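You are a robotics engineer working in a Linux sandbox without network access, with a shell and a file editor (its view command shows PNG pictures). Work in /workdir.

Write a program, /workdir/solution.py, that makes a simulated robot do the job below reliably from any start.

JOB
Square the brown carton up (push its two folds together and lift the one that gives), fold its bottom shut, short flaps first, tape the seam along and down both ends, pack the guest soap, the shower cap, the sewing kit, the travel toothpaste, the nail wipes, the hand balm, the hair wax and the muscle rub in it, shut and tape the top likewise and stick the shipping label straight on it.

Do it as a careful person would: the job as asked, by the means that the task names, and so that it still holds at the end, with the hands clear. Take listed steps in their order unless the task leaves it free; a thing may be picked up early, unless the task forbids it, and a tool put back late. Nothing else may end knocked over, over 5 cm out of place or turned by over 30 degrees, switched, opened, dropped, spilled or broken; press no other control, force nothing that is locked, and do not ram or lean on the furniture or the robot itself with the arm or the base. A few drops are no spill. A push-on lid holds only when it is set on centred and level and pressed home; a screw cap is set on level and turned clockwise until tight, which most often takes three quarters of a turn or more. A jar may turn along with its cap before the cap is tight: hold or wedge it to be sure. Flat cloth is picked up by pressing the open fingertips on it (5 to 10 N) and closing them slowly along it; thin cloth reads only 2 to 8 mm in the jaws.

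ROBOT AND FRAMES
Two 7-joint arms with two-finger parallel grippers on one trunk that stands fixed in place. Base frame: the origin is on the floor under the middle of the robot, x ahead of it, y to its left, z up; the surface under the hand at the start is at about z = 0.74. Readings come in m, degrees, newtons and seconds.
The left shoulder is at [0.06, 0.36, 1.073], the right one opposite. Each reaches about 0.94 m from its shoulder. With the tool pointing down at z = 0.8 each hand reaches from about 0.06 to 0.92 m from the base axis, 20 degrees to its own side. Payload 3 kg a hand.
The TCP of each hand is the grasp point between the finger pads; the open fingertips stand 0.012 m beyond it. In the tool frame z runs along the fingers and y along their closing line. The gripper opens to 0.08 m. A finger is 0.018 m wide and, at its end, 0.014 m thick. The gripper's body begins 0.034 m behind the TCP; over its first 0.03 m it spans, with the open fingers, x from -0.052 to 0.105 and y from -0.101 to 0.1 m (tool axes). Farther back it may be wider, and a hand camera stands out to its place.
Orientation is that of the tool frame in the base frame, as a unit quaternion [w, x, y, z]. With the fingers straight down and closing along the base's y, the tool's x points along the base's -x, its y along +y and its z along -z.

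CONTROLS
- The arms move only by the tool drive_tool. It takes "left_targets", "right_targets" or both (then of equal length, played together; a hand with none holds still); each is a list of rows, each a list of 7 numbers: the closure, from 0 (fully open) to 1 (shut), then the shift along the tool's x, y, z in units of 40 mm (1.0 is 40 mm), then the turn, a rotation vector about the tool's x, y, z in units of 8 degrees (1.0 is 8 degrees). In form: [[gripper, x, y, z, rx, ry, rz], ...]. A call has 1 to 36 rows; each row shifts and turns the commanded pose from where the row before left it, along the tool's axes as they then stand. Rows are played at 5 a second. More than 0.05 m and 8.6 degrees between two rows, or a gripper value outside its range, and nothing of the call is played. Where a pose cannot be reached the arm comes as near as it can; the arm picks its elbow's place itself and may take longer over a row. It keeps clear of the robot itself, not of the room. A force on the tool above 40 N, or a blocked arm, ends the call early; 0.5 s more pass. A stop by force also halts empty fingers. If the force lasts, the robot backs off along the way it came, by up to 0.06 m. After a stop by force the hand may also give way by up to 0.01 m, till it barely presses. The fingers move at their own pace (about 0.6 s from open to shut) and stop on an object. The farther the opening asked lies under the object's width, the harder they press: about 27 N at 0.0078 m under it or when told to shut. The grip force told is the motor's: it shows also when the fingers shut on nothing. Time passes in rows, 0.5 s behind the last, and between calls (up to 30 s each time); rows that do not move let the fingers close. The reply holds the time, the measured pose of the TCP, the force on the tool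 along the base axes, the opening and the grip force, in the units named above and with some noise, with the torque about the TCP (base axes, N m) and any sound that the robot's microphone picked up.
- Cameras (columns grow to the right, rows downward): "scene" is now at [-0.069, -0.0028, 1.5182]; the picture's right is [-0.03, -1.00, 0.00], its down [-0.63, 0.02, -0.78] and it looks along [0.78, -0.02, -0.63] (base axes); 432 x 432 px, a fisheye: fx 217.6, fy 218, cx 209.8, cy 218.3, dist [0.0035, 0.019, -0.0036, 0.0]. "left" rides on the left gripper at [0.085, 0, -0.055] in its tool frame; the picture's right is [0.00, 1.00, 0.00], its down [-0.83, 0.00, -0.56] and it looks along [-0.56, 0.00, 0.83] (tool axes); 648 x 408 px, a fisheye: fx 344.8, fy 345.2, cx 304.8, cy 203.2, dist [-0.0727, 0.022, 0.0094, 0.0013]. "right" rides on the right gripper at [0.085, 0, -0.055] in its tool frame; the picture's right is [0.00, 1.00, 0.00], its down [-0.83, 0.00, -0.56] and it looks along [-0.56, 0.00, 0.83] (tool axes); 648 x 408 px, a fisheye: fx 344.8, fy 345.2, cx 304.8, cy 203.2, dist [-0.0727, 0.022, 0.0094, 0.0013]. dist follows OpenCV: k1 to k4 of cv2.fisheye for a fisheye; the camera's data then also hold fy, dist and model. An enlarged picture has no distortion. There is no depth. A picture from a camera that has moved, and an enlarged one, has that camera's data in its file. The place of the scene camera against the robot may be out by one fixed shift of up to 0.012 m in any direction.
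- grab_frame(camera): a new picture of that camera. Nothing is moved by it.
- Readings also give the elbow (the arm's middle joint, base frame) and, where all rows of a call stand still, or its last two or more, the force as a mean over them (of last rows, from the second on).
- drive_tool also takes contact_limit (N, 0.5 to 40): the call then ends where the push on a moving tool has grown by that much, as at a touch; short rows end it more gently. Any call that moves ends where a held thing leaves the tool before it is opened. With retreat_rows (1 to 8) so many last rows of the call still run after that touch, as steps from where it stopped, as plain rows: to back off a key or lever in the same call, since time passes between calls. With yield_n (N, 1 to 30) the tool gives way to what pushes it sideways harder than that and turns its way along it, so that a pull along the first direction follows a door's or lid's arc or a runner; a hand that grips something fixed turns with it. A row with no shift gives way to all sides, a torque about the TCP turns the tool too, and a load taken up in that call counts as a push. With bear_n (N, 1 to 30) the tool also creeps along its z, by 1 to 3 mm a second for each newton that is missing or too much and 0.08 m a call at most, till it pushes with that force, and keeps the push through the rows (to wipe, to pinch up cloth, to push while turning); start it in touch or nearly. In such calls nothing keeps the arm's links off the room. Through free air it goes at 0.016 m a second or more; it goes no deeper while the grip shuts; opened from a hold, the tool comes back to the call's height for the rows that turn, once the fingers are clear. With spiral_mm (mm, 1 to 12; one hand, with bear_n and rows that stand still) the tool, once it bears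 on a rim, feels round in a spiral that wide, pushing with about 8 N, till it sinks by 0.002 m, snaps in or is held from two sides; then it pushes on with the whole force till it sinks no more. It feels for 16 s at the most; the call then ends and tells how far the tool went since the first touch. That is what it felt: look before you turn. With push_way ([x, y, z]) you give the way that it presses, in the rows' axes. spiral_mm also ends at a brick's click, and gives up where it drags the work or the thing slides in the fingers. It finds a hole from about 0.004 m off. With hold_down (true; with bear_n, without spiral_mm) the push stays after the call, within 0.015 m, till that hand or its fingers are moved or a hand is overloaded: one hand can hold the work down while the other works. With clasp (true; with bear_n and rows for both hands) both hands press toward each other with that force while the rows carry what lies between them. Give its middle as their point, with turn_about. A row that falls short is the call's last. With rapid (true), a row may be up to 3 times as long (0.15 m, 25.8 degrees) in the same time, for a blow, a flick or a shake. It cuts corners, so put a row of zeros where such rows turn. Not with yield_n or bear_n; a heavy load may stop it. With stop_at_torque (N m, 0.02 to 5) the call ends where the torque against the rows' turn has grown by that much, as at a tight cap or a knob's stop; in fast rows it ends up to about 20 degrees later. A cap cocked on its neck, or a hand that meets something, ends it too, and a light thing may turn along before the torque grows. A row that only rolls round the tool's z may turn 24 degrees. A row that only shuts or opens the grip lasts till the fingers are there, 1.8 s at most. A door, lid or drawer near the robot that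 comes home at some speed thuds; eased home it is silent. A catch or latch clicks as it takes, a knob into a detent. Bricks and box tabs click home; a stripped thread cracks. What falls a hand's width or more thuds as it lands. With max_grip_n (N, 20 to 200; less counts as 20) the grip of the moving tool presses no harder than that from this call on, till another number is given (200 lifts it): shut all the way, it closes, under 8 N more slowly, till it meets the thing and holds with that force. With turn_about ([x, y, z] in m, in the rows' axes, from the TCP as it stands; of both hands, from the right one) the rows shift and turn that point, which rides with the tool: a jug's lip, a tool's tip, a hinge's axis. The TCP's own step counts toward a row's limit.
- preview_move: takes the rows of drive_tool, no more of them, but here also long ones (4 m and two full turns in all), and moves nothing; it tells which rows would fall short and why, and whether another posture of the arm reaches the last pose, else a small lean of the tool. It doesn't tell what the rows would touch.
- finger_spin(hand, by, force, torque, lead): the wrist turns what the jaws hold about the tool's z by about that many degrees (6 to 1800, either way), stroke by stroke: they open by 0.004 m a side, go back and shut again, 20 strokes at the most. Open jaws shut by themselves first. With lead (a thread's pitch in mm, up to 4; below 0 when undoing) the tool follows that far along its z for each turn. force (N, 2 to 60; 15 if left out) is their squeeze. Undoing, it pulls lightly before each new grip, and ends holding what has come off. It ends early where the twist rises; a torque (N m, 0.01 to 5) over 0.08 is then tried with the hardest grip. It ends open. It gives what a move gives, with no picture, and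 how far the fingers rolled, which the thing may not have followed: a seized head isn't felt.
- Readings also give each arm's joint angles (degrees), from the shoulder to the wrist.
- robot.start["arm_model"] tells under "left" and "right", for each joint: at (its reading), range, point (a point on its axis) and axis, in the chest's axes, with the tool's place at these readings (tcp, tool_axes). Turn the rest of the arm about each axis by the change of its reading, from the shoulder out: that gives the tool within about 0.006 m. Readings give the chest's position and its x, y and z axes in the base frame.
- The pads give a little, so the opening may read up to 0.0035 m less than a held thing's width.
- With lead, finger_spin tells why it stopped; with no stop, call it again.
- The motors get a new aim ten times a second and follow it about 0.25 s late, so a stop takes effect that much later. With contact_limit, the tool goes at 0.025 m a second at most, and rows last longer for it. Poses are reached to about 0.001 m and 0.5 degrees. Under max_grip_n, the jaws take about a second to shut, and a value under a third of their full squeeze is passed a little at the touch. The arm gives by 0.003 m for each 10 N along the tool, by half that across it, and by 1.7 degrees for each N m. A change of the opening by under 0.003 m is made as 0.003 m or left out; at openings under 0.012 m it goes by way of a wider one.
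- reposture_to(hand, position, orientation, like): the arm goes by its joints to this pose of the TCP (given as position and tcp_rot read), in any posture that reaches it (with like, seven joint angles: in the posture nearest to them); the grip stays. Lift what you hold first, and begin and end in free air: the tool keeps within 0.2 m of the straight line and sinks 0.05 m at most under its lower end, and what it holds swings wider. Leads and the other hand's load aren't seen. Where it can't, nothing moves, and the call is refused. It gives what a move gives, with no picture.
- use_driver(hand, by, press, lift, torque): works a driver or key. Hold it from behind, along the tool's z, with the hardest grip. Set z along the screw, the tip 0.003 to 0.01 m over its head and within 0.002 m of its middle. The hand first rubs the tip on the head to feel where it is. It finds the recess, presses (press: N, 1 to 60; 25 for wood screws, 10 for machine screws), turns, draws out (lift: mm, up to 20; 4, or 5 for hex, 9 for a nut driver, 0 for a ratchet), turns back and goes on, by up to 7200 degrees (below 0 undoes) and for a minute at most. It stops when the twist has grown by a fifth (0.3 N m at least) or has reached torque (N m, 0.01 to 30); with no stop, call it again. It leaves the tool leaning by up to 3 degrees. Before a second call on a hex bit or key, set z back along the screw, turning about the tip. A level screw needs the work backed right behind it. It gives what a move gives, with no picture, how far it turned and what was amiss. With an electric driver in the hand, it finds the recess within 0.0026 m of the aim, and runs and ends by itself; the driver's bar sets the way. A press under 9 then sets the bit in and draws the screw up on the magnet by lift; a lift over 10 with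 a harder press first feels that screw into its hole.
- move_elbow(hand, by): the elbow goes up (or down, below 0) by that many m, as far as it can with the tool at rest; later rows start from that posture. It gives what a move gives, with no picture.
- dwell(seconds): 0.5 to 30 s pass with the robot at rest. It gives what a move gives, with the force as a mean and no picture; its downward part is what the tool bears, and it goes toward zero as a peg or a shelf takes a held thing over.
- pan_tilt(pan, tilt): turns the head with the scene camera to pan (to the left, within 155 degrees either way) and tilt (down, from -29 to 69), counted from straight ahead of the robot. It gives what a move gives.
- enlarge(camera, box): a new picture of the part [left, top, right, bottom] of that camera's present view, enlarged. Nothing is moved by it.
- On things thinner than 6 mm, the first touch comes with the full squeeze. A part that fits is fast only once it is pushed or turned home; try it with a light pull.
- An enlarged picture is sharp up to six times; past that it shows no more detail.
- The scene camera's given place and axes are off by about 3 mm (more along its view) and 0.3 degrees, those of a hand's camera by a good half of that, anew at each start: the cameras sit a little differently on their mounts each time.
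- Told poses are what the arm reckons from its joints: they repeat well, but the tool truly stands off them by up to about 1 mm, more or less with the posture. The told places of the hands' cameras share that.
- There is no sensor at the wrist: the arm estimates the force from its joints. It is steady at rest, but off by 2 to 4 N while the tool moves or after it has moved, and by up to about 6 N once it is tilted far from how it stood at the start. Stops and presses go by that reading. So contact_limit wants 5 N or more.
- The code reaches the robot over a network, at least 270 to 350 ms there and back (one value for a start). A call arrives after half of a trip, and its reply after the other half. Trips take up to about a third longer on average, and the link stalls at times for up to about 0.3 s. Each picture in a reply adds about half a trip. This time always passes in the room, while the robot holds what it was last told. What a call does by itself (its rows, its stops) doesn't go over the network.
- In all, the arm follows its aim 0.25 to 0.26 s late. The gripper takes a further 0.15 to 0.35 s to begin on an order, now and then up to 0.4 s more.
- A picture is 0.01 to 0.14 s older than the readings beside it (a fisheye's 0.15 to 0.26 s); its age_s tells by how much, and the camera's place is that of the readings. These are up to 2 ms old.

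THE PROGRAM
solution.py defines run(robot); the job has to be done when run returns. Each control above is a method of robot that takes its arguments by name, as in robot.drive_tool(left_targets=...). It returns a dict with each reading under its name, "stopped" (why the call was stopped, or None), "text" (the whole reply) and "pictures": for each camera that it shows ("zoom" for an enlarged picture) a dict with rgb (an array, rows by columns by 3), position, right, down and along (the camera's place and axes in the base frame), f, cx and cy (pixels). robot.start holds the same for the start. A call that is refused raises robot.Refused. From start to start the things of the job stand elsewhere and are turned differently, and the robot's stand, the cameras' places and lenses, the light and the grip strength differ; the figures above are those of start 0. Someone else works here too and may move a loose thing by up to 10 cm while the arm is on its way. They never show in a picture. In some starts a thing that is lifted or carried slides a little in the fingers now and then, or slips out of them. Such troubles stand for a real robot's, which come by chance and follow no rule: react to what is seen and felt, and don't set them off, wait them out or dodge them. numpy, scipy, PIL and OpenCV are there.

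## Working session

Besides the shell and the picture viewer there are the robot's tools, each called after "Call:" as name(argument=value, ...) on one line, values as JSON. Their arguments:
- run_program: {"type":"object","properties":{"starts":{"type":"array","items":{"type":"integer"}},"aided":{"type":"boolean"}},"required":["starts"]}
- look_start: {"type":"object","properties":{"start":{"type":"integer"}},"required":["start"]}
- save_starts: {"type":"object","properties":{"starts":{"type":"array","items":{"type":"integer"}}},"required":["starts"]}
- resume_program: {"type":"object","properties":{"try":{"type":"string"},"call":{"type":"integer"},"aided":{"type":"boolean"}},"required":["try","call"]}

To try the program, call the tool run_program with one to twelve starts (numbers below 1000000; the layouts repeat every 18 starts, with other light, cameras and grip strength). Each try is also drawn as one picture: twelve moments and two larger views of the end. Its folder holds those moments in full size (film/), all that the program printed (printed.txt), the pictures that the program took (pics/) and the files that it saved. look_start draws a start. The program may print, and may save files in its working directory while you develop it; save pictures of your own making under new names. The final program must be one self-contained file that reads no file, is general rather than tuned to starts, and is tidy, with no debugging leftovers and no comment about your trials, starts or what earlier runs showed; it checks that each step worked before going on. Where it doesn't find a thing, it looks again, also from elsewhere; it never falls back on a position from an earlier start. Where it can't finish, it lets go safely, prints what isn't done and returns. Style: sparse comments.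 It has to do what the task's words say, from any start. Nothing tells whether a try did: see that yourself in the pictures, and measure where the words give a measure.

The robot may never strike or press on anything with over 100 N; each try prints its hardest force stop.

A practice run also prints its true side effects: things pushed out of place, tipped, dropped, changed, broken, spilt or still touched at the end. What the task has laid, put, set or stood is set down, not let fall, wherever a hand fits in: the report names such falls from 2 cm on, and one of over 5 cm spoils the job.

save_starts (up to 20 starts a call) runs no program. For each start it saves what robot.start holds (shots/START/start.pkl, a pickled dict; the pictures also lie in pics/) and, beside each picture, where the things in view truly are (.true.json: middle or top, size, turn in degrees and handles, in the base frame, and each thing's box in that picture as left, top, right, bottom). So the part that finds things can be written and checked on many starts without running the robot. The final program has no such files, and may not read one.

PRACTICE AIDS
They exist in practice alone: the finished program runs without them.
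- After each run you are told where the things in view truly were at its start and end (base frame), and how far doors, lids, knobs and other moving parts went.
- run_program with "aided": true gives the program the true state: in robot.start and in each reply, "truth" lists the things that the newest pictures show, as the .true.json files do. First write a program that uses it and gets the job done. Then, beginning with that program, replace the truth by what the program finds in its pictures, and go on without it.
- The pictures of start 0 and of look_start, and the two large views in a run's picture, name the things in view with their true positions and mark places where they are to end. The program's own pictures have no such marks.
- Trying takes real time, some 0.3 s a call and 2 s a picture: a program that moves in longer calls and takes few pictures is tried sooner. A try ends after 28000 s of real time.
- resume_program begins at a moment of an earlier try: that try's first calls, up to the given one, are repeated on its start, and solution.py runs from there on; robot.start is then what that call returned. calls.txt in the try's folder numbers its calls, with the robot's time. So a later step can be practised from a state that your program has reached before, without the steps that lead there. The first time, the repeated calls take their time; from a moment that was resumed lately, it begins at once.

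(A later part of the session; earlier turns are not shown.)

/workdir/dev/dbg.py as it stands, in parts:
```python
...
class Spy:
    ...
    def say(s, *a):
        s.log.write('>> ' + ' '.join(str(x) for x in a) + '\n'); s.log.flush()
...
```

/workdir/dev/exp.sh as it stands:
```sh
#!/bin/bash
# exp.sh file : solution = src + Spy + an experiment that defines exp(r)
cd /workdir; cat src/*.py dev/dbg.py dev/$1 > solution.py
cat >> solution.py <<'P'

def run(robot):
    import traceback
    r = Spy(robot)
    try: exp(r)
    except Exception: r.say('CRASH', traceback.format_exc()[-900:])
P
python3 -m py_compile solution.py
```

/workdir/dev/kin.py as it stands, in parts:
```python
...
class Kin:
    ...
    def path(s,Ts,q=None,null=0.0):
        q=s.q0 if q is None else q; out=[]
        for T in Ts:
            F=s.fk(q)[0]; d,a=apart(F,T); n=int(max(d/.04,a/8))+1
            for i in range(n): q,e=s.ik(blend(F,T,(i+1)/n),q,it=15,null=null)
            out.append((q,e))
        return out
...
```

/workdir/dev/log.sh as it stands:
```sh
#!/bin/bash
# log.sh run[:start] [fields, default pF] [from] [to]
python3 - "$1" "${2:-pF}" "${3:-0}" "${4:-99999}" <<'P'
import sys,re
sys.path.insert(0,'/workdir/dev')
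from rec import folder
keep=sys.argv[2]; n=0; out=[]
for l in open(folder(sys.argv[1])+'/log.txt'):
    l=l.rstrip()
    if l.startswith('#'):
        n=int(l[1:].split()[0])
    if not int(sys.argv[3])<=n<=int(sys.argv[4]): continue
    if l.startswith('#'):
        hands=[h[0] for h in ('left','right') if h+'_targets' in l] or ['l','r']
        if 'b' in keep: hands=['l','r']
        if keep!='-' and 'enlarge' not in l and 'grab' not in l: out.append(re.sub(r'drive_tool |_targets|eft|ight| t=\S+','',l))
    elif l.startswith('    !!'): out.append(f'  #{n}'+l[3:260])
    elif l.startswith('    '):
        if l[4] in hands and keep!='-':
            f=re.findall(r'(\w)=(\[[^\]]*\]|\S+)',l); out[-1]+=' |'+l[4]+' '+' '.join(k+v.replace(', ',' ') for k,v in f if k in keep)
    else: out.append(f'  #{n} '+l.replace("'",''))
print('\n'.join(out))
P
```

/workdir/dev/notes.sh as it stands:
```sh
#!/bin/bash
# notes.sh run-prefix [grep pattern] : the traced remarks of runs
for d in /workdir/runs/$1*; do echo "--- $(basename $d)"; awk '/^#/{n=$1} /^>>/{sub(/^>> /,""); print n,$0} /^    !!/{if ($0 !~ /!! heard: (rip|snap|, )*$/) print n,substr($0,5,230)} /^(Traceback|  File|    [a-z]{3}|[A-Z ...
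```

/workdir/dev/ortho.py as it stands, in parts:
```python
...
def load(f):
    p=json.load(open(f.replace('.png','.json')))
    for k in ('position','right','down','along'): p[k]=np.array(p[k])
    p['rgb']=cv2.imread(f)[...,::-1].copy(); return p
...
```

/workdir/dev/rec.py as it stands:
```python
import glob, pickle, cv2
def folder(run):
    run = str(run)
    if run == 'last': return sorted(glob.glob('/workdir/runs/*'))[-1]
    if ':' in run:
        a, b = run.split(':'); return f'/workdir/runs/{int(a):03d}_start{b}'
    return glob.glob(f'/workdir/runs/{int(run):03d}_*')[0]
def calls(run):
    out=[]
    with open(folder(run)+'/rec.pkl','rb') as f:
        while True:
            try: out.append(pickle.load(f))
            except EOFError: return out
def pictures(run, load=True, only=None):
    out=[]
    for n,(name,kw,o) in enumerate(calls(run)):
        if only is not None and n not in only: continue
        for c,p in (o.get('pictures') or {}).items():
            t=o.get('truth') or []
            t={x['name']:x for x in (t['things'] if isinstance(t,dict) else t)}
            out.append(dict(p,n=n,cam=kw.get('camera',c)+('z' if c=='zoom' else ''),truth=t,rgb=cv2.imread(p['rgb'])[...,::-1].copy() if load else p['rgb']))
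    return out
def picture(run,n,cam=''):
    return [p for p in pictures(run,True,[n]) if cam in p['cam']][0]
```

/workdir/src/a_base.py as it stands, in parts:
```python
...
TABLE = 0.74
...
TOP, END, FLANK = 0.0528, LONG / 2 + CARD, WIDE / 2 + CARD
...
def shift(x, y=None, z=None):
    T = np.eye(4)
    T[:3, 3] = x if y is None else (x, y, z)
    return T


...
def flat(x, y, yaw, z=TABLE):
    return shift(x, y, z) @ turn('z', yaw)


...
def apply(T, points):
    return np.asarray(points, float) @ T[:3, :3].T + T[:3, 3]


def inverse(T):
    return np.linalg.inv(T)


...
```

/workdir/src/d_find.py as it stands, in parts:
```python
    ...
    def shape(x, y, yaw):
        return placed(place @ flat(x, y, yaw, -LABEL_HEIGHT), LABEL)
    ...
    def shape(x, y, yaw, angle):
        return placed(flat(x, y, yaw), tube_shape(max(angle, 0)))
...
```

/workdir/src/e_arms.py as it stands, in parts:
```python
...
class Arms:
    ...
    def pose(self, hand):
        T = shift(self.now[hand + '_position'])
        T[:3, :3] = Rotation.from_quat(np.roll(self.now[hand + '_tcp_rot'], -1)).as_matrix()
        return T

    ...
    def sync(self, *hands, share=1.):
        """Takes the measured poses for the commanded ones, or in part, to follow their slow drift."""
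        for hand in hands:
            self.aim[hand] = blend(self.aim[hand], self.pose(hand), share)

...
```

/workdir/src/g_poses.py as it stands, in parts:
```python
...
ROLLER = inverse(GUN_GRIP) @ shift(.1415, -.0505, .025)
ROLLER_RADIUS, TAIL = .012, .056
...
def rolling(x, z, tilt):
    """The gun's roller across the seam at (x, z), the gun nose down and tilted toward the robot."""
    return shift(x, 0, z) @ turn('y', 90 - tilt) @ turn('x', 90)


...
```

View /tmp/a.png

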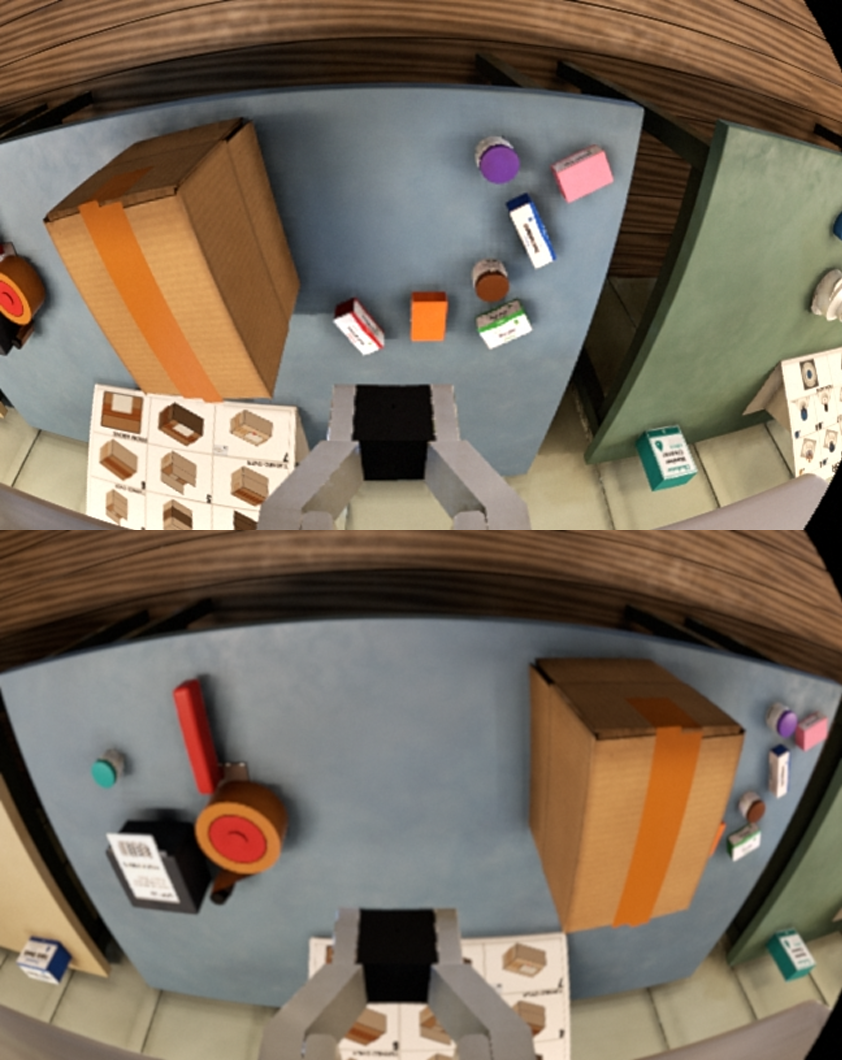

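```bash
cd /workdir; dev/log.sh 062:37 pFM 154 175 | cut -c1-200;  dev/log.sh 062:38 pFM 112 134 | cut -c1-200; dev/log.sh 062:52 pFM 120 142 | cut -c1-200; python3 - <<'P'
import sys; sys.path.insert(0,'dev')
import pickle
f=open('runs/062_start36/rec.pkl','rb')
for i in range(221):
    n,k,o=pickle.load(f)
t=o['truth']
print(type(t), t.keys() if isinstance(t,dict) else '')
for x in (t['things'] if isinstance(t,dict) else t): print(x['name'], [k for k in x if k!='name'])
P
```

```text
#154 r=10 |r p[0.6562 -0.4829 1.0134] F[0.2 -1.2 -4.0] M[-0.11 0.26 0.0]
  #154 >> gun none
#155 r=20 |r p[0.8134 0.0023 1.1542] F[-0.6 -0.2 -1.3] M[-0.29 0.2 0.22]
#156 r=6 |r p[0.8124 0.0023 1.0489] F[0.6 -1.7 -1.7] M[-0.17 0.4 0.13]
#157 r=7 |r p[0.7903 0.0024 1.0498] F[5.1 -0.1 -1.3] M[-0.09 -0.29 0.16]
#158 r=7 |r p[0.7904 0.002 1.0908] F[2.5 -0.7 -2.9] M[-0.14 -0.29 -0.26]
  #158 !! heard: rip
#159 r=7 |r p[0.7787 0.0025 1.1193] F[-0.8 0.9 -1.8] M[-0.24 0.25 0.09]
#160 r=4 |r p[0.7715 0.0019 1.1175] F[3.3 -0.5 6.5] M[0.0 0.0 0.14]
  #160 !! heard: rip
#161 r=2 |r p[0.7712 0.002 1.1175] F[1.6 -0.9 5.2] M[-0.09 0.38 0.17]
#162 r=4 |r p[0.7483 0.002 1.1174] F[1.7 -1.1 6.0] M[-0.16 0.41 0.18]
  #162 !! heard: rip
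#163 l=13 |l p[0.6404 0.063 0.943] F[-0.1 -0.5 1.1] M[0.28 0.12 -0.03]
#164 l=3 |l p[0.6404 0.064 0.9339] F[-3.1 0.1 12.8] M[0.33 -0.04 0.03]
#165 r=27 |r p[0.5434 0.0013 1.1194] F[0.4 -0.6 5.9] M[-0.15 0.24 0.12]
  #165 !! heard: rip, rip, rip, rip, rip
#166 r=16 |r p[0.383 0.002 1.0484] F[-1.0 -0.1 1.3] M[-0.2 0.13 0.31]
#167 r=3 |r p[0.3728 0.0009 1.0415] F[-6.7 -0.7 5.4] M[-0.56 0.42 0.02]
#168 r=4 |r p[0.3725 0.0016 1.0368] F[-11.7 0.0 10.4] M[-0.51 -0.14 0.01]
#169 r=2 |r p[0.3791 0.0016 1.0323] F[-4.5 -0.3 -0.9] M[-0.48 0.62 0.12]
  #169 !! heard: rip
#170 r=2 |r p[0.3818 0.0016 1.0331] F[-4.9 0.2 -0.2] M[-0.56 0.76 0.2]
#171 r=2 |r p[0.383 0.002 1.0328] F[-6.2 -0.4 -0.2] M[-0.48 1.02 0.34]
#172 r=9 |r p[0.3832 0.0017 0.9851] F[-5.3 -0.1 0.2] M[-0.34 1.12 0.31]
  #172 !! heard: rip
#173 r=15 |r p[0.4136 0.0016 1.0424] F[-2.8 -1.2 -1.8] M[-0.28 0.51 -0.08]
#174 r=5 |r p[0.4289 0.0019 1.0503] F[-7.4 -2.6 -0.8] M[-0.35 0.87 -0.11]
  #174 !! heard: snap
#175 r=2 |r p[0.39 0.0019 1.072] F[1.1 -1.0 -2.5] M[-0.07 0.51 0.34]
#112 r=21 |r p[0.8161 -0.0055 1.1535] F[-2.4 1.0 -3.1] M[-0.26 -0.01 -0.19]
#113 r=6 |r p[0.8163 -0.0058 1.0486] F[-0.9 1.6 -2.5] M[-0.37 0.03 -0.25]
#114 r=7 |r p[0.7938 -0.0061 1.0489] F[1.2 2.3 -2.8] M[-0.3 -0.53 -0.32]
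#115 r=2 |r p[0.7921 -0.0063 1.0484] F[2.1 3.1 -4.5] M[-0.17 -0.73 -0.43]
  #115 !! heard: rip
#116 r=7 |r p[0.7927 -0.0061 1.0893] F[0.0 0.5 -3.8] M[-0.17 -0.64 -0.51]
  #116 !! heard: rip
#117 r=7 |r p[0.7801 -0.0048 1.1201] F[-1.3 1.5 -4.0] M[-0.25 -0.09 -0.25]
#118 r=4 |r p[0.7721 -0.0047 1.1116] F[-2.2 2.7 -1.7] M[-0.46 -0.24 -0.22]
#119 r=3 |r p[0.7722 -0.0048 1.1105] F[-3.0 1.7 6.6] M[-0.47 -0.21 -0.38]
  #119 !! heard: rip
#120 r=4 |r p[0.7501 -0.0041 1.1102] F[-0.3 2.2 5.4] M[-0.39 0.05 -0.23]
  #120 !! heard: rip
#121 l=13 |l p[0.647 0.0631 0.9443] F[-0.7 -1.9 0.7] M[0.26 0.12 -0.2]
#122 l=3 |l p[0.6472 0.0625 0.9335] F[-2.4 -1.8 9.6] M[0.25 0.12 -0.05]
#123 r=27 |r p[0.5465 0.0026 1.1119] F[-2.2 0.5 6.9] M[-0.49 -0.09 -0.41]
  #123 !! heard: rip, rip, rip, rip, rip
#124 r=16 |r p[0.3916 0.01 1.0438] F[-0.4 3.7 2.2] M[-0.47 -0.23 -0.07]
#125 r=3 |r p[0.3809 0.0101 1.036] F[-4.8 0.8 0.7] M[-0.26 -0.08 -0.21]
#126 r=4 |r p[0.3841 0.01 1.0277] F[-4.9 0.3 -1.8] M[-0.3 0.42 -0.4]
  #126 !! heard: rip
#127 r=2 |r p[0.3845 0.01 1.0281] F[-5.7 0.2 -1.3] M[-0.3 0.47 -0.39]
#128 r=9 |r p[0.3857 0.0106 0.9798] F[-4.2 1.2 -0.5] M[-0.54 0.69 -0.17]
  #128 !! heard: rip
#129 r=15 |r p[0.414 0.0093 1.037] F[-3.1 0.7 -2.8] M[-0.41 0.04 -0.37]
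#130 r=5 |r p[0.4298 0.0091 1.046] F[-3.5 2.1 -3.2] M[-0.38 0.13 -0.31]
#131 r=3 |r p[0.4314 0.009 1.046] F[-2.4 0.7 -2.1] M[-0.49 0.29 -0.12]
#132 r=3 |r p[0.4328 0.0085 1.0462] F[-5.1 0.9 -2.0] M[-0.51 0.55 -0.28]
#133 r=3 |r p[0.4339 0.0087 1.0468] F[-8.8 1.6 -0.9] M[-0.44 0.72 -0.33]
  #133 !! heard: snap
#134 r=2 |r p[0.3957 0.0097 1.0672] F[-1.4 1.8 -2.8] M[-0.25 0.17 -0.39]
#120 r=21 |r p[0.8156 -0.0078 1.1522] F[0.6 1.0 -2.8] M[-0.07 0.31 0.23]
#121 r=6 |r p[0.8158 -0.0094 1.0478] F[0.6 0.9 -3.2] M[-0.03 0.4 0.08]
#122 r=7 |r p[0.7926 -0.0092 1.0478] F[5.4 0.5 -4.1] M[0.16 -0.09 0.22]
#123 r=2 |r p[0.7907 -0.0091 1.0483] F[6.3 0.2 -4.2] M[0.14 -0.22 0.19]
#124 r=7 |r p[0.7906 -0.0094 1.0894] F[4.1 0.6 -4.4] M[0.09 -0.29 -0.02]
  #124 !! heard: rip
#125 r=7 |r p[0.779 -0.0085 1.1197] F[-0.6 -0.7 -4.1] M[0.21 0.3 -0.05]
#126 r=4 |r p[0.7714 -0.0085 1.1139] F[1.2 -0.1 1.9] M[0.14 0.39 0.19]
  #126 !! heard: rip
#127 r=2 |r p[0.7711 -0.0087 1.1138] F[1.7 0.0 5.8] M[0.13 0.41 0.19]
#128 r=4 |r p[0.7491 -0.0091 1.1137] F[2.0 -0.2 6.4] M[-0.01 0.51 0.08]
  #128 !! heard: rip
#129 l=13 |l p[0.6449 0.0554 0.9438] F[0.3 -1.8 1.0] M[0.37 -0.01 0.19]
#130 l=3 |l p[0.6448 0.055 0.9343] F[0.7 0.8 11.8] M[0.18 0.12 0.14]
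#131 r=27 |r p[0.5453 -0.0061 1.1156] F[1.9 1.1 5.7] M[-0.11 0.08 -0.03]
  #131 !! heard: rip, rip, rip, rip, rip
#132 r=16 |r p[0.3878 -0.002 1.0457] F[1.0 0.8 -1.1] M[0.07 0.13 0.05]
#133 r=3 |r p[0.377 -0.0013 1.0386] F[-4.2 0.1 1.0] M[-0.04 0.41 0.06]
#134 r=4 |r p[0.3764 -0.0009 1.0342] F[-12.6 -0.1 11.7] M[-0.24 -0.19 -0.1]
#135 r=2 |r p[0.3819 -0.002 1.0289] F[-3.1 0.3 -3.1] M[-0.03 0.73 -0.08]
  #135 !! heard: rip
#136 r=9 |r p[0.3823 -0.0019 0.9819] F[-2.1 1.6 -3.5] M[0.0 1.02 0.12]
#137 r=15 |r p[0.4108 -0.0018 1.0394] F[0.3 0.7 -4.0] M[-0.04 0.52 0.12]
#138 r=5 |r p[0.4264 -0.0029 1.0479] F[0.7 0.7 -4.8] M[0.08 0.5 0.07]
#139 r=3 |r p[0.4283 -0.0027 1.0487] F[-0.8 0.9 -4.6] M[0.08 0.66 0.05]
#140 r=3 |r p[0.4294 -0.0031 1.0488] F[-2.6 1.0 -4.4] M[0.1 0.85 0.03]
#141 r=3 |r p[0.4313 -0.0021 1.0489] F[-5.1 0.1 -4.0] M[0.01 1.07 0.07]
  #141 !! heard: snap
#142 r=2 |r p[0.3927 -0.002 1.0696] F[0.3 0.9 -4.0] M[-0.15 0.44 -0.08]
<class 'list'> 
brown carton ['centre', 'size', 'yaw', 'tilt', 'foot_top_z']
guest soap ['centre', 'size', 'yaw', 'tilt', 'foot_top_z']
brown carton inside ['top', 'size', 'yaw']
shower cap ['centre', 'size', 'yaw', 'tilt', 'foot_top_z']
sewing kit ['centre', 'size', 'yaw', 'tilt', 'foot_top_z']
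travel toothpaste ['centre', 'size', 'yaw', 'tilt', 'foot_top_z']
nail wipes ['centre', 'size', 'yaw', 'tilt', 'foot_top_z']
hand balm ['centre', 'size', 'yaw', 'tilt', 'foot_top_z']
hair wax ['centre', 'size', 'yaw', 'tilt', 'foot_top_z']
muscle rub ['centre', 'size', 'yaw', 'tilt', 'foot_top_z']
shipping label ['centre', 'size', 'yaw', 'tilt', 'foot_top_z']
brown carton front bottom flap ['centre', 'handles', 'moves', 'axis', 'pivot', 'now', 'shut_open']
brown carton right bottom flap ['centre', 'handles', 'moves', 'axis', 'pivot', 'now', 'shut_open']
brown carton back bottom flap ['centre', 'handles', 'moves', 'axis', 'pivot', 'now', 'shut_open']
brown carton back wall ['centre', 'moves', 'axis', 'pivot', 'now', 'shut_open']
brown carton right wall ['centre', 'moves', 'axis', 'pivot', 'now', 'shut_open']
```

```bash
cd /workdir; for r in 038 039 059 058 057; do echo "== $r"; awk '/^#/{n=$1} /heard/{sub(/^    !! /,""); printf "%s %s; ", n,$0}' runs/$r*/log.txt; echo; done; dev/log.sh 039 pFM 203 222 | cut -c1-200; sed -n 1,60p dev/e19.py | cut -c1-220
```

```text
== 038
#86 heard: rip, rip; #90 heard: rip; #91 heard: rip; #98 heard: rip, rip; #101 heard: rip, rip, rip; #107 heard: rip; #108 heard: rip; #114 heard: snap; 
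== 039
#86 heard: rip, rip; #90 heard: rip; #91 heard: rip; #98 heard: rip, rip; #101 heard: rip, rip, rip; #107 heard: rip; #108 heard: rip; #114 heard: snap; #200 heard: rip; #201 heard: rip, snap, rip, rip; #206 heard: rip; #213 heard: rip, rip; #216 heard: rip, rip, rip; #223 heard: rip, rip, snap, rip; #229 heard: snap; 
== 059
#18 heard: rip; #19 heard: rip; #21 heard: rip, rip; #24 heard: rip; #28 heard: rip, rip; #29 heard: rip, rip, rip; #34 heard: rip; #38 heard: snap; 
== 058

== 057
#23 heard: rip; 
  #203 >> {left T: 90.0, left wall: 87.5, front T: 90.3, back T: 90.3, left B: 89.7} {carton: ([0.651, 0.09, 0.792], 1.0, 90)}
#205 r=6 |r p[0.7893 0.0032 1.0382] F[2.4 0.1 4.3] M[0.01 0.54 0.38]
#206 r=8 |r p[0.7642 0.0046 1.0386] F[1.5 -1.2 7.2] M[-0.18 0.42 0.38]
  #206 !! heard: rip
  #207 >> {left T: 90.0, left wall: 87.5, front T: 90.3, back T: 90.3} {carton: ([0.651, 0.09, 0.792], 1.0, 90)}
#209 l=13 |l p[0.6582 0.0711 0.8695] F[-0.2 1.3 -1.4] M[-0.44 -0.15 -0.07]
#210 l=6 |l p[0.6586 0.0705 0.8595] F[-6.4 3.0 24.8] M[-0.31 0.22 -0.01]
  #211 >> {front T: 90.3, right T: 90.0, back T: 90.3, left T: 90.0} {carton: ([0.651, 0.09, 0.792], 1.0, 90)}
#213 r=15 |r p[0.6743 0.0062 1.0409] F[3.8 -0.9 7.6] M[-0.15 0.45 0.52]
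  #213 !! heard: rip, rip
  #214 >> {front T: 90.3, right T: 90.0, back T: 90.3, left T: 90.0, front B: 90.1} {carton: ([0.651, 0.09, 0.792], 1.0, 90)}
#216 r=18 |r p[0.5605 0.0088 1.0416] F[3.5 1.6 7.9] M[-0.19 0.26 0.56]
  #216 !! heard: rip, rip, rip
  #217 >> {front T: 90.3, right T: 90.0, back T: 90.3, left T: 90.0, front B: 90.1} {carton: ([0.651, 0.09, 0.792], 1.0, 90)}
#219 r=19 |r p[0.4017 0.0121 0.9731] F[0.8 -0.6 4.1] M[-0.02 -0.18 0.28]
  #220 >> {front T: 90.3, right T: 90.0, back T: 90.3, left T: 90.0, front B: 90.1} {carton: ([0.652, 0.09, 0.792], 1.0, 90)}
#222 r=6 |r p[0.3909 0.0122 0.9645] F[-0.5 -1.0 -1.5] M[-0.28 0.77 0.28]
A, B, TH = 0.22, 0.15, 0.0035
ROLLER = shift(0.1415, -0.0505, 0.029)
GRIP = tool([-0.042, -0.0175, 0.032], 0, 0)
def gun_at(point, travel, phi):
    t = np.array([np.cos(np.radians(travel)), np.sin(np.radians(travel)), 0]); c, s = np.cos(np.radians(phi)), np.sin(np.radians(phi))
    T = shift(point); T[:3, 0] = -c * UP - s * t; T[:3, 1] = -c * t + s * UP; T[:3, 2] = np.cross(T[:3, 0], T[:3, 1])
    return T @ inverse(ROLLER) @ GRIP
def run(robot):
    try: job(robot)
    except SystemExit: pass
def job(robot):
    r = Spy(robot); a = Arms(r)
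    def drag(x, z): return tool([x, 0.035 + 0.09, z], 90), tool([x, 0.035 - 0.2, z], -90)
    a.go(*drag(.705, .775), open_left=.06, open_right=.06)
    a.go(*drag(.705, .7615), speed=.03, rest=1)
    a.go(*drag(.645, .7615), speed=.08, rest=1)
    a.go(*drag(.645, .78))
    C = shift(0.645, 0.036, 0.74)
    yl = 0.11; yr = -0.26
    L = lambda y, z, lean=10: C @ tool([0, y, z], 90, -lean) @ shift(-0.009, 0, -TIP)
    R = lambda y, z, lean=8: C @ tool([0, y, z], -90, lean) @ shift(-0.009, 0, -TIP)
    a.go(L(yl + .006, .03), R(yr - .006, .03), open_left=0.06, open_right=0.06)
    a.go(L(yl + .006, .0035), R(yr - .006, .002), speed=.03, rest=1)
    a.go(L(yl - .016, .0035), R(yr + .016, .002), speed=.03, rest=2)
    def arc(t, sq=0.002):
        u = np.radians(t); s = -0.002 * np.clip(t - 35, 0, 40); lean = max(10, t - 31)
        return L(yl + s - sq + .002 + TH * np.sin(u) * (t > 30), np.interp(t, (15, 35), (.0005, .003)) + .018 * np.sin(np.radians(lean)), lean), R(s - 0.11 - 0.15 * np.cos(u) + sq, 0.15 * np.sin(u) - .004, 8 * np.clip((4
    def follow(ps, **k): a.go([p[0] for p in ps], [p[1] for p in ps], **k)
    follow([arc(t, q) for t, q in ((6, .016), (10, .014), (15, .010), (20, .007), (30, .004), (35, .003))], speed=.03, rest=2); snap(a, (0.62, 0, .80))
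    def arc2(t, wall=None, s=.010, gap=0.):
        wall = np.interp(t, (35, 50, 60, 90, 120, 150), (35, 48, 52, 65, 82, 100)) if wall is None else wall
        way = lambda d: np.array([-np.cos(np.radians(d)), np.sin(np.radians(d))])
        foot = np.array([-0.11 + np.interp(t, (35, 90, 150), (0, -.02, .0)), TH])
        out = way(wall + 90) * (TH + gap)
        l = foot - A * way(wall - t) + s * way(wall) + out
        lean = 0.4 * max(0, t - 70)
        rr = foot + B * way(wall) - out - .007 * way(max(wall, 90 - lean))
        return L(l[0], l[1], max(10, wall - 28)), R(rr[0], rr[1], -lean)
    for lo, hi, n in ((35, 35, 1), (40, 60, 5), (65, 90, 6), (95, 120, 6), (125, 137, 3)):
        follow([arc2(t) for t in np.linspace(lo, hi, n)], speed=.06, rest=2)
    follow([arc2(t) for t in np.linspace(130, 120, 2)] + [arc2(t, w) for t, w in ((110, 90), (100, 90), (90, 82))], speed=.06); snap(a, (0.62, 0, .80))
    a.go(shift(0, .03, .02) @ a.aim['left'], shift(0, -.03, .02) @ a.aim['right']); snap(a, (0.62, 0, .80))
    c = r.truth['brown carton']; th = r.truth['brown carton left wall']['now']
    # centre of the lying tube
    F = shift(c['centre'][0], c['centre'][1], .74) @ turn('z', c['yaw'] + 90) @ shift(0, -.075 * np.cos(np.radians(th)), TH + .075)
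    def clasp(F, gap, roll0=-30, lean=80, up=.012):
        G = F @ shift(0, 0, up) @ turn('y', roll0)
        return [G @ tool([0, s * (A / 2 + TH + gap), 0], 90 * s, -lean) @ shift(-0.009, 0, -TIP) for s in (1, -1)]
    hi = clasp(shift(0, 0, .03) @ F, .04)
    a.go(*hi, open_left=.04, open_right=.04)
    a.go(*clasp(F, .012), speed=.1); snap(a, (0.62, 0, .82))
    a.go(*clasp(F, -.004), speed=.03, rest=2); snap(a, (0.62, 0, .82))
    Z = lambda z, t: shift(F[0, 3] + .02 * t / 90, F[1, 3], .74 + z) @ turn('z', (c['yaw'] + 90) * (1 - t / 90)) @ turn('y', t)
    a.go(*clasp(F, -.007), speed=.03, rest=2)
    for z, t in ((.12, 0), (.16, 15), (.16, 24), (.16, 28), (.16, 40), (.16, 60), (.14, 90)):
        a.go(*clasp(Z(z, t), -.007), speed=.08, spin=20, rest=1); snap(a, (0.62, 0, .85))
    a.go(*clasp(Z(.127, 90), -.007), speed=.02, rest=2); snap(a, (0.62, 0, .85))
    a.go(*clasp(Z(.127, 90), .04), speed=.1, rest=2); snap(a, (0.62, 0, .85))
    c = r.truth['brown carton inside']['centre'] if 'centre' in r.truth['brown carton inside'] else r.truth['brown carton inside']['top']
    U = shift(c[0], c[1], .866)
```

```bash
cd /workdir; cat dev/rec.py dev/t2.py | head -90; dev/notes.sh 062_start37 carton | head -20;  dev/notes.sh 062_start52 carton | head -20
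```

```text
import glob, pickle, cv2
def folder(run):
    run = str(run)
    if run == 'last': return sorted(glob.glob('/workdir/runs/*'))[-1]
    if ':' in run:
        a, b = run.split(':'); return f'/workdir/runs/{int(a):03d}_start{b}'
    return glob.glob(f'/workdir/runs/{int(run):03d}_*')[0]
def calls(run):
    out=[]
    with open(folder(run)+'/rec.pkl','rb') as f:
        while True:
            try: out.append(pickle.load(f))
            except EOFError: return out
def pictures(run, load=True, only=None):
    out=[]
    for n,(name,kw,o) in enumerate(calls(run)):
        if only is not None and n not in only: continue
        for c,p in (o.get('pictures') or {}).items():
            t=o.get('truth') or []
            t={x['name']:x for x in (t['things'] if isinstance(t,dict) else t)}
            out.append(dict(p,n=n,cam=kw.get('camera',c)+('z' if c=='zoom' else ''),truth=t,rgb=cv2.imread(p['rgb'])[...,::-1].copy() if load else p['rgb']))
    return out
def picture(run,n,cam=''):
    return [p for p in pictures(run,True,[n]) if cam in p['cam']][0]
import sys, glob, time; sys.path.insert(0,'/workdir/dev')
from rec import *
for f in sorted(glob.glob('/workdir/src/[a-y]_*.py')): exec(compile(open(f).read(),f,'exec'))
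np.set_printoptions(precision=4,suppress=True,linewidth=200)
RUNS=[f"{47 if s<22 else 48}:{s}" for s in range(18,34)]
def views(run, only=None):
    C=calls(run); out=[]; last=None
    for n,(name,kw,o) in enumerate(C):
        if 'left_position' in o: last=o
        if name=='grab_frame' and kw['camera']!='scene' and (only is None or n in only):
            h=kw['camera']; p=dict(o['pictures'][h]); p['rgb']=cv2.imread(p['rgb'])[...,::-1].copy()
            w,x,y,z=last[h+'_tcp_rot']; T=shift(last[h+'_position']); T[:3,:3]=Rotation.from_quat([x,y,z,w]).as_matrix()
            v=View(p,T,last[h+'_width']); v.n=n; v.hand=h; v.T=T; v.pic=p; out.append(v)
            t=o.get('truth') or []; v.truth={x['name']:x for x in (t['things'] if isinstance(t,dict) else t)}
    return out
def alltruth(run):
    T={}
    for name,kw,o in calls(run):
        t=o.get('truth') or []; T.update({x['name']:x for x in (t['things'] if isinstance(t,dict) else t)})
    return T
def err(P,t,dy=0,per=360):
    if P is None or t is None: return 'none'
    return f"({(P[0,3]-t['centre'][0])*1e3:5.1f} {(P[1,3]-t['centre'][1])*1e3:5.1f} {wrap(yaw_of(P)-t['yaw']-dy,per):5.1f})"
--- 062_start37
#117 carton [0.6645 0.0018] 90.0 (50.5 6.2 0.0) z=0.879 [ 3. 26.  0. -1.] true {r: 0, l: 0, f: 0}
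#125 carton [0.6655 0.003 ] 90.0 (51.5 6.5 0.0) z=0.879 [85. 85. -2.  0.] true {f: 0, l: 88, r: 87}
#135 carton [0.6417 0.002 ] 0.0 (-0.3 1.5 0.0) z=0.866 [85. 85. -1.  2.] true {b: 0, f: 0, r: 87}
#143 carton [0.6407 0.0037] 0.2 (-0.3 1.7 0.2) z=0.866 [76. 76. 43. 43.] true {b: 42, f: 42, r: 89}
#185 carton [0.6485 0.0055] 2.6 (0.5 2.0 -0.4) z=0.866 [90. 90. 88. 89.] true {f: 90, b: 90, r: 90}
#201 carton [0.643  0.0003] -1.9 (-2.0 1.3 0.1) z=0.792 [-1. -1.  1.  4.] true {b: 1, f: 0, l: 0}
#209 carton [0.6428 0.0023] -0.9 (0.2 2.3 1.1) z=0.792 [ -5.   1. -74. -74.] true {b: -72, f: -73, l: 0}
#295 carton [0.6438 0.004 ] -0.4 (0.3 2.0 0.6) z=0.792 [ -7.   1. -74. -73.] true {f: -73, b: -72, l: 0}
#312 carton [0.6425 0.004 ] -0.4 (-1.0 2.0 0.6) z=0.792 [ -2.   0. -74. -73.] true {f: -73, b: -72, l: 0}
#323 carton [0.643 0.004] -0.4 (-0.5 2.0 0.6) z=0.792 [ -2.   0. -74. -72.] true {f: -73, b: -72, l: 0}
#335 carton [0.643  0.0037] -0.2 (-0.5 1.7 0.8) z=0.792 [ -5.   0. -74. -72.] true {f: -73, b: -72, l: 0}
#346 carton [0.643  0.0045] -0.2 (-0.5 2.5 0.8) z=0.792 [ -5.   1. -73. -73.] true {f: -73, b: -72, l: 0}
#357 carton [0.6435 0.0045] -0.2 (0.0 2.5 0.8) z=0.792 [ -4.   0. -74. -73.] true {f: -73, b: -72, l: 0}
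#368 carton [0.643  0.0043] -0.4 (-0.5 2.2 0.6) z=0.792 [ -4.   1. -73. -73.] true {f: -73, b: -72, l: 0}
#379 carton [0.643  0.0043] -0.1 (-0.5 2.2 0.9) z=0.792 [ -3.   0. -73. -73.] true {f: -73, b: -72, l: 0}
--- 062_start52
#81 carton [ 0.6643 -0.0015] 89.0 (48.8 1.5 0.0) z=0.879 [-3. -2. 31.  3.] true {r: 0, l: 0, f: 0}
#89 carton [ 0.6643 -0.0035] 88.9 (49.3 0.0 -1.1) z=0.879 [85. 85. -3.  2.] true {f: 0, r: 88, l: 88}
#100 carton [ 0.646 -0.002] -0.5 (2.0 -3.0 -0.5) z=0.866 [85. 85.  1. -2.] true {b: 0, f: 0, r: 88}
#108 carton [ 0.6445 -0.0043] -1.0 (1.5 -2.2 0.0) z=0.866 [82. 86. 46. 42.] true {b: 42, f: 43, r: 88}
#153 carton [ 0.649  -0.0008] 1.6 (0.5 -1.8 -0.4) z=0.866 [90. 90. 87. 90.] true {b: 90, f: 90, r: 90}
#169 carton [ 0.645 -0.002] -2.0 (0.5 -2.0 0.0) z=0.792 [3. 1. 5. 6.] true {f: 0, b: 1, l: 0}
#177 carton [ 0.6448 -0.003 ] -1.8 (1.3 -2.0 0.2) z=0.792 [ 24.  -1. -78. -75.] true {b: -72, f: -74, l: 0}
#262 carton [ 0.6445 -0.005 ] -1.5 (1.5 -3.0 0.5) z=0.792 [ 12.   0. -78. -74.] true {b: -72, f: -74, l: 0}
#279 carton [ 0.6443 -0.0048] -1.6 (1.3 -2.7 0.4) z=0.792 [ 21.   0. -78. -75.] true {b: -72, f: -74, l: 0}
#290 carton [ 0.6443 -0.0045] -1.5 (1.3 -2.5 0.5) z=0.792 [ 20.   0. -77. -75.] true {b: -72, f: -74, l: 0}
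#301 carton [ 0.6443 -0.0048] -1.6 (1.3 -2.7 0.4) z=0.792 [ 22.   0. -78. -75.] true {b: -72, f: -74, l: 0}
#312 carton [ 0.6445 -0.0048] -1.4 (1.5 -2.7 0.6) z=0.792 [ 19.  -1. -78. -75.] true {b: -72, f: -74, l: 0}
#323 carton [ 0.6445 -0.0048] -1.4 (1.5 -2.7 0.6) z=0.792 [ 35.   0. -78. -75.] true {b: -72, f: -74, l: 0}
#335 carton [ 0.645 -0.005] -1.4 (2.0 -3.0 0.6) z=0.792 [ 35.  -1. -78. -75.] true {b: -72, f: -74, l: 0}
#347 carton [ 0.6445 -0.005 ] -1.4 (1.5 -3.0 0.6) z=0.792 [ 35.   1. -78. -75.] true {b: -72, f: -74, l: 0}
```

```bash
cd /workdir; cat > dev/t9.py <<'P'
exec(open('/workdir/dev/t2.py').read())
def raw_project(p, pts):
    d=(pts-np.array(p['position']))@np.array([p['right'],p['down'],p['along']]).T
    r=np.hypot(d[...,0],d[...,1])+1e-9; a=np.arctan2(r,d[...,2])
    if 'dist' in p and p.get('dist') is not None: s=a*np.polyval([*p['dist'][::-1],1],a**2)/r
    else: s=1/d[...,2]
    return np.float32(p['cx']+p['f']*d[...,0]*s), np.float32(p['cy']+p.get('fy',p['f'])*d[...,1]*s)
def wall(p, C, side=-1, scale=2000):
    y,z=np.meshgrid(np.arange(-.085,.085,1/scale),np.arange(.065,-.065,-1/scale))
    u,v=raw_project(p,apply(C,np.dstack([np.full(y.shape,side*END),y*side,z])))
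    im=cv2.remap(p['rgb'],u,v,cv2.INTER_CUBIC)[...,::-1].copy()
    for k in range(0,11):
        row=int((.065-(TOP-.01*k))*scale); cv2.line(im,(0,row),(25 if k%5==0 else 12,row),(0,255,255),1)
    return im
def top(p, C, scale=1300):
    y,x=np.meshgrid(np.arange(.13,-.13,-1/scale),np.arange(.13,-.13,-1/scale))
    u,v=raw_project(p,apply(C,np.dstack([x,y,np.full(y.shape,TOP)])))
    return cv2.remap(p['rgb'],u,v,cv2.INTER_CUBIC)[...,::-1].copy()
def grid(ims,cols):
    h=max(i.shape[0] for i in ims); w=max(i.shape[1] for i in ims)
    R=np.zeros((h*((len(ims)+cols-1)//cols),w*cols,3),np.uint8)
    for k,i in enumerate(ims): R[k//cols*h:k//cols*h+i.shape[0],k%cols*w:k%cols*w+i.shape[1]]=i
    cv2.imwrite('/tmp/a.png',R)
P
python3 - <<'P'
exec(open('/workdir/dev/t9.py').read())
ims=[]
for run,n,C in (('62:37',185,flat(.648,.0035,3,.866)),('62:37',201,flat(.645,-.001,-2,.7928)),('62:52',153,flat(.6485,.001,2,.866)),('62:52',169,flat(.6445,0,-2,.7928)),('62:36',220,flat(.6605,.0095,8,.866)),('62:36',244,flat(.645,0,0,.7928))):
    p=[q for q in pictures(run,True,[n-1,n])][-1]
    im=wall(p,C); cv2.putText(im,f'{run} {n}',(40,14),0,.45,(0,255,255),1); ims.append(im)
grid(ims,2)
P
```

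```text
(no output)
```

View /tmp/a.png

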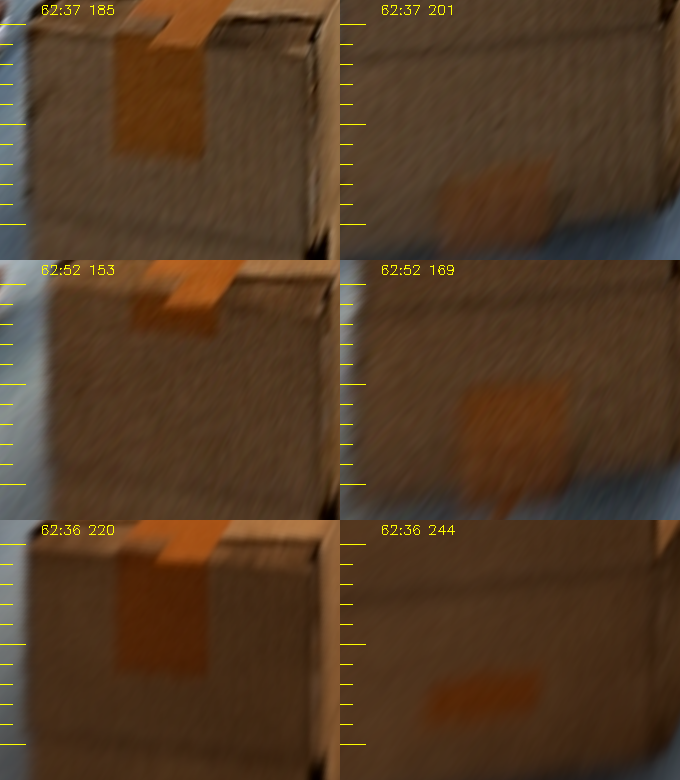

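```bash
cd /workdir; dev/log.sh 039 pFM 196 232 | cut -c1-150 | grep -v '>>'; python3 dev/show.py 039 3 400 224-240
```

```text
#196 r=8 |r p[0.6813 -0.3551 0.9483] F[-0.2 -1.1 -3.2] M[-0.04 0.32 -0.27]
#197 r=16 |r p[0.8287 -0.1475 1.0761] F[-0.1 -0.1 -4.7] M[0.04 0.42 0.29]
#198 r=14 |r p[0.8286 0.0031 0.9611] F[1.6 0.4 -4.0] M[0.06 0.15 0.54]
#199 r=1 |r p[0.8205 0.0026 0.9606] F[3.2 0.2 -4.0] M[-0.06 0.35 0.54]
#200 r=6 |r p[0.8109 0.0028 0.9623] F[7.1 0.5 -3.9] M[0.11 -0.7 0.5]
  #200 !! heard: rip
#201 r=14 |r p[0.8104 0.0026 1.0276] F[3.1 0.4 -3.1] M[0.07 -0.17 0.15]
  #201 !! heard: rip, snap, rip, rip
#202 r=8 |r p[0.8025 0.0029 1.039] F[0.2 0.1 -4.8] M[0.03 0.38 0.3]
#205 r=6 |r p[0.7893 0.0032 1.0382] F[2.4 0.1 4.3] M[0.01 0.54 0.38]
#206 r=8 |r p[0.7642 0.0046 1.0386] F[1.5 -1.2 7.2] M[-0.18 0.42 0.38]
  #206 !! heard: rip
#209 l=13 |l p[0.6582 0.0711 0.8695] F[-0.2 1.3 -1.4] M[-0.44 -0.15 -0.07]
#210 l=6 |l p[0.6586 0.0705 0.8595] F[-6.4 3.0 24.8] M[-0.31 0.22 -0.01]
#213 r=15 |r p[0.6743 0.0062 1.0409] F[3.8 -0.9 7.6] M[-0.15 0.45 0.52]
  #213 !! heard: rip, rip
#216 r=18 |r p[0.5605 0.0088 1.0416] F[3.5 1.6 7.9] M[-0.19 0.26 0.56]
  #216 !! heard: rip, rip, rip
#219 r=19 |r p[0.4017 0.0121 0.9731] F[0.8 -0.6 4.1] M[-0.02 -0.18 0.28]
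#222 r=6 |r p[0.3909 0.0122 0.9645] F[-0.5 -1.0 -1.5] M[-0.28 0.77 0.28]
#223 r=16 |r p[0.393 0.013 0.8931] F[-1.5 -1.2 -2.4] M[-0.2 1.02 0.48]
  #223 !! heard: rip, rip, snap, rip
#226 r=4 |r p[0.3848 0.0124 0.8933] F[3.3 -1.1 -2.4] M[-0.29 0.53 0.54]
#227 r=8 |r p[0.3956 0.0124 0.9356] F[1.4 -0.8 -5.0] M[0.11 0.54 0.39]
#228 r=7 |r p[0.4259 0.0115 0.9563] F[-1.4 1.7 -2.6] M[-0.31 0.53 0.26]
#229 r=5 |r p[0.4397 0.0118 0.9647] F[-6.1 0.8 -3.2] M[-0.2 0.99 0.35]
  #229 !! heard: snap
#230 r=2 |r p[0.4013 0.0114 0.9852] F[1.1 0.3 -1.8] M[-0.21 0.39 0.4]
#231 l=23 r=23 |l p[0.6587 0.0706 0.8893] F[-1.6 1.2 -1.8] M[-0.36 -0.1 -0.01] |r p[0.6826 -0.3554 0.7975] F[-1.7 -2.2 -5.3] M[0.22 0.2 -0.03]
#232 r=7 |r p[0.6826 -0.3551 0.7689] F[-3.9 -1.0 -0.8] M[-0.02 0.08 -0.07]
4
```

View /tmp/a.png

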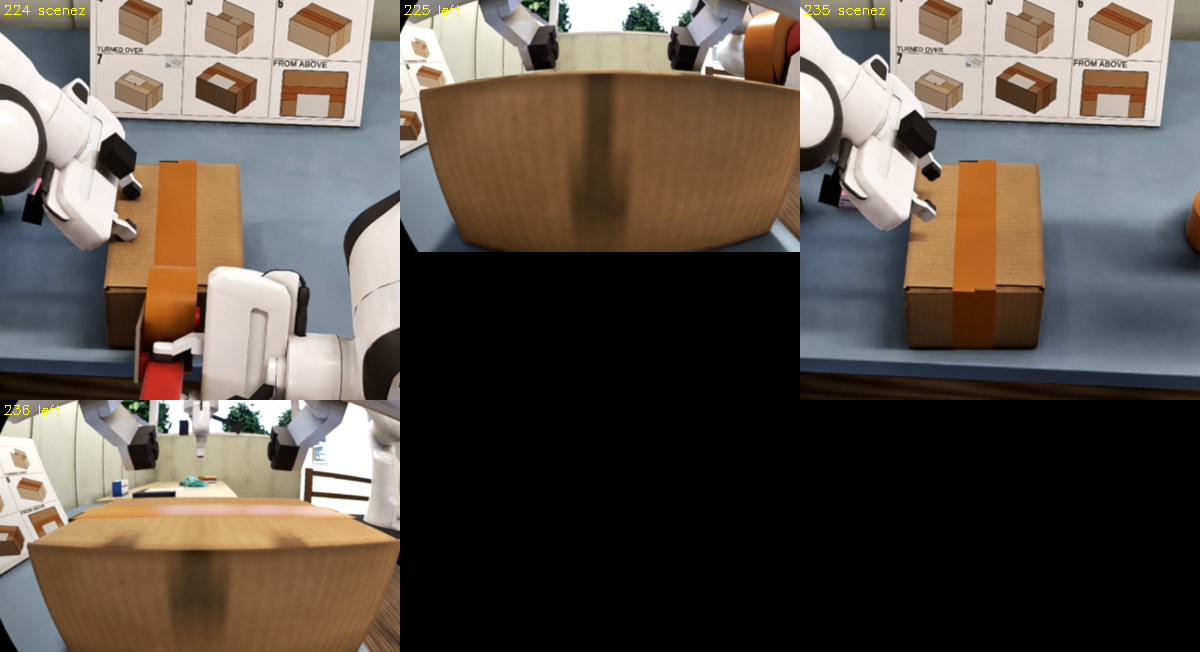

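```bash
cd /workdir; dev/notes.sh 062_start36 carton | sed -n 8,12p; dev/log.sh 062:36 pFw 355 360 | cut -c1-200; cat > dev/x8.py <<'P'
def exp(r):
    a=Arms(r); a.opening.update(right=0,left=.058)
    C=flat(.6445,0,0,TABLE+TOP); R=ROLLER_RADIUS
    def H(x,z,y=0,tilt=0): return C@shift(0,y,0)@rolling(x,z,tilt)@inverse(ROLLER)
    def go(T,**k):
        a.said=''; a.go(right=T,**k)
        lag=((a.pose('right')-a.aim['right'])@ROLLER)[:3,3]
        s=' '.join(l for l in a.said.split('\n') if 'heard' in l)
        return f"{lag[0]*1e3:.1f}/{a.now['right_force'][0]:.0f}/{a.now['right_ft_torque'][1]:.2f}{s.replace('heard:','')}"
    above=H(END+.025,TOP+.05)
    a.go(right=[shift(0,-.15,0)@above,above],rest=1); a.sync('right',share=.5)
    for y,deep in ((-.05,.016),(0,.016)):
        out=[go(H(END+.025,TOP-.08,y),speed=.1,rest=1)]
        out.append(go(H(END+R-deep,TOP-.08,y),speed=.02,rest=1))
        for d in np.arange(.074,.01,-.006): out.append(f'{d*1e3:.0f}:'+go(H(END+R-deep,TOP-d,y),speed=.03))
        out.append('off '+go(H(END+.025,TOP-.014,y),speed=.03))
        r.say(y,' | '.join(out))
    r.say('up',go(above,speed=.05))
P
dev/exp.sh x8.py
```

```text
#244 carton [ 0.6413 -0.0015] 1.1 (0.3 0.5 1.1) z=0.792 [ -2.   1. -72. -73.] true {f: -72, b: -74, l: 0}
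#329 carton [ 0.6418 -0.002 ] 1.0 (0.8 0.0 1.0) z=0.792 [ -3.   2. -72. -73.] true {f: -72, b: -74, l: 0}
#345 carton [ 0.6403 -0.003 ] 1.0 (-0.2 0.0 1.0) z=0.792 [ 55.  55. -72. -73.] true {f: -72, b: -74, l: 56}
#395 carton [ 0.6435 -0.0075] -88.5 (4.0 -7.0 89.5) z=0.792 [ 47.  55. -88. -75.] true {f: 35, b: 34, l: 88}
#410 carton [ 0.6472 -0.0103] -89.4 (4.7 -5.3 -89.4) z=0.792 [ 47.  51. -88. -76.] true {b: 34, f: 35, l: 88}
#355 l=14 |l p[0.5466 0.0563 0.9554] F[0.9 1.5 -1.4] w0.0583
#356 l=3 |l p[0.5467 0.0577 0.906] F[1.5 1.2 -1.2] w0.0583
#357 l=7 |l p[0.5478 -0.003 0.8691] F[1.2 4.1 2.5] w0.0589
#358 l=4 |l p[0.5478 -0.0043 0.8588] F[-0.3 6.3 14.7] w0.0583
#359 r=4 |r p[0.7011 -0.1193 0.9385] F[2.4 -0.2 1.0] w0.0503
  #359 >> == tape t=839.7
#360 r=14 |r p[0.636 -0.4411 0.9273] F[0.5 0.9 0.7] w0.0554
```

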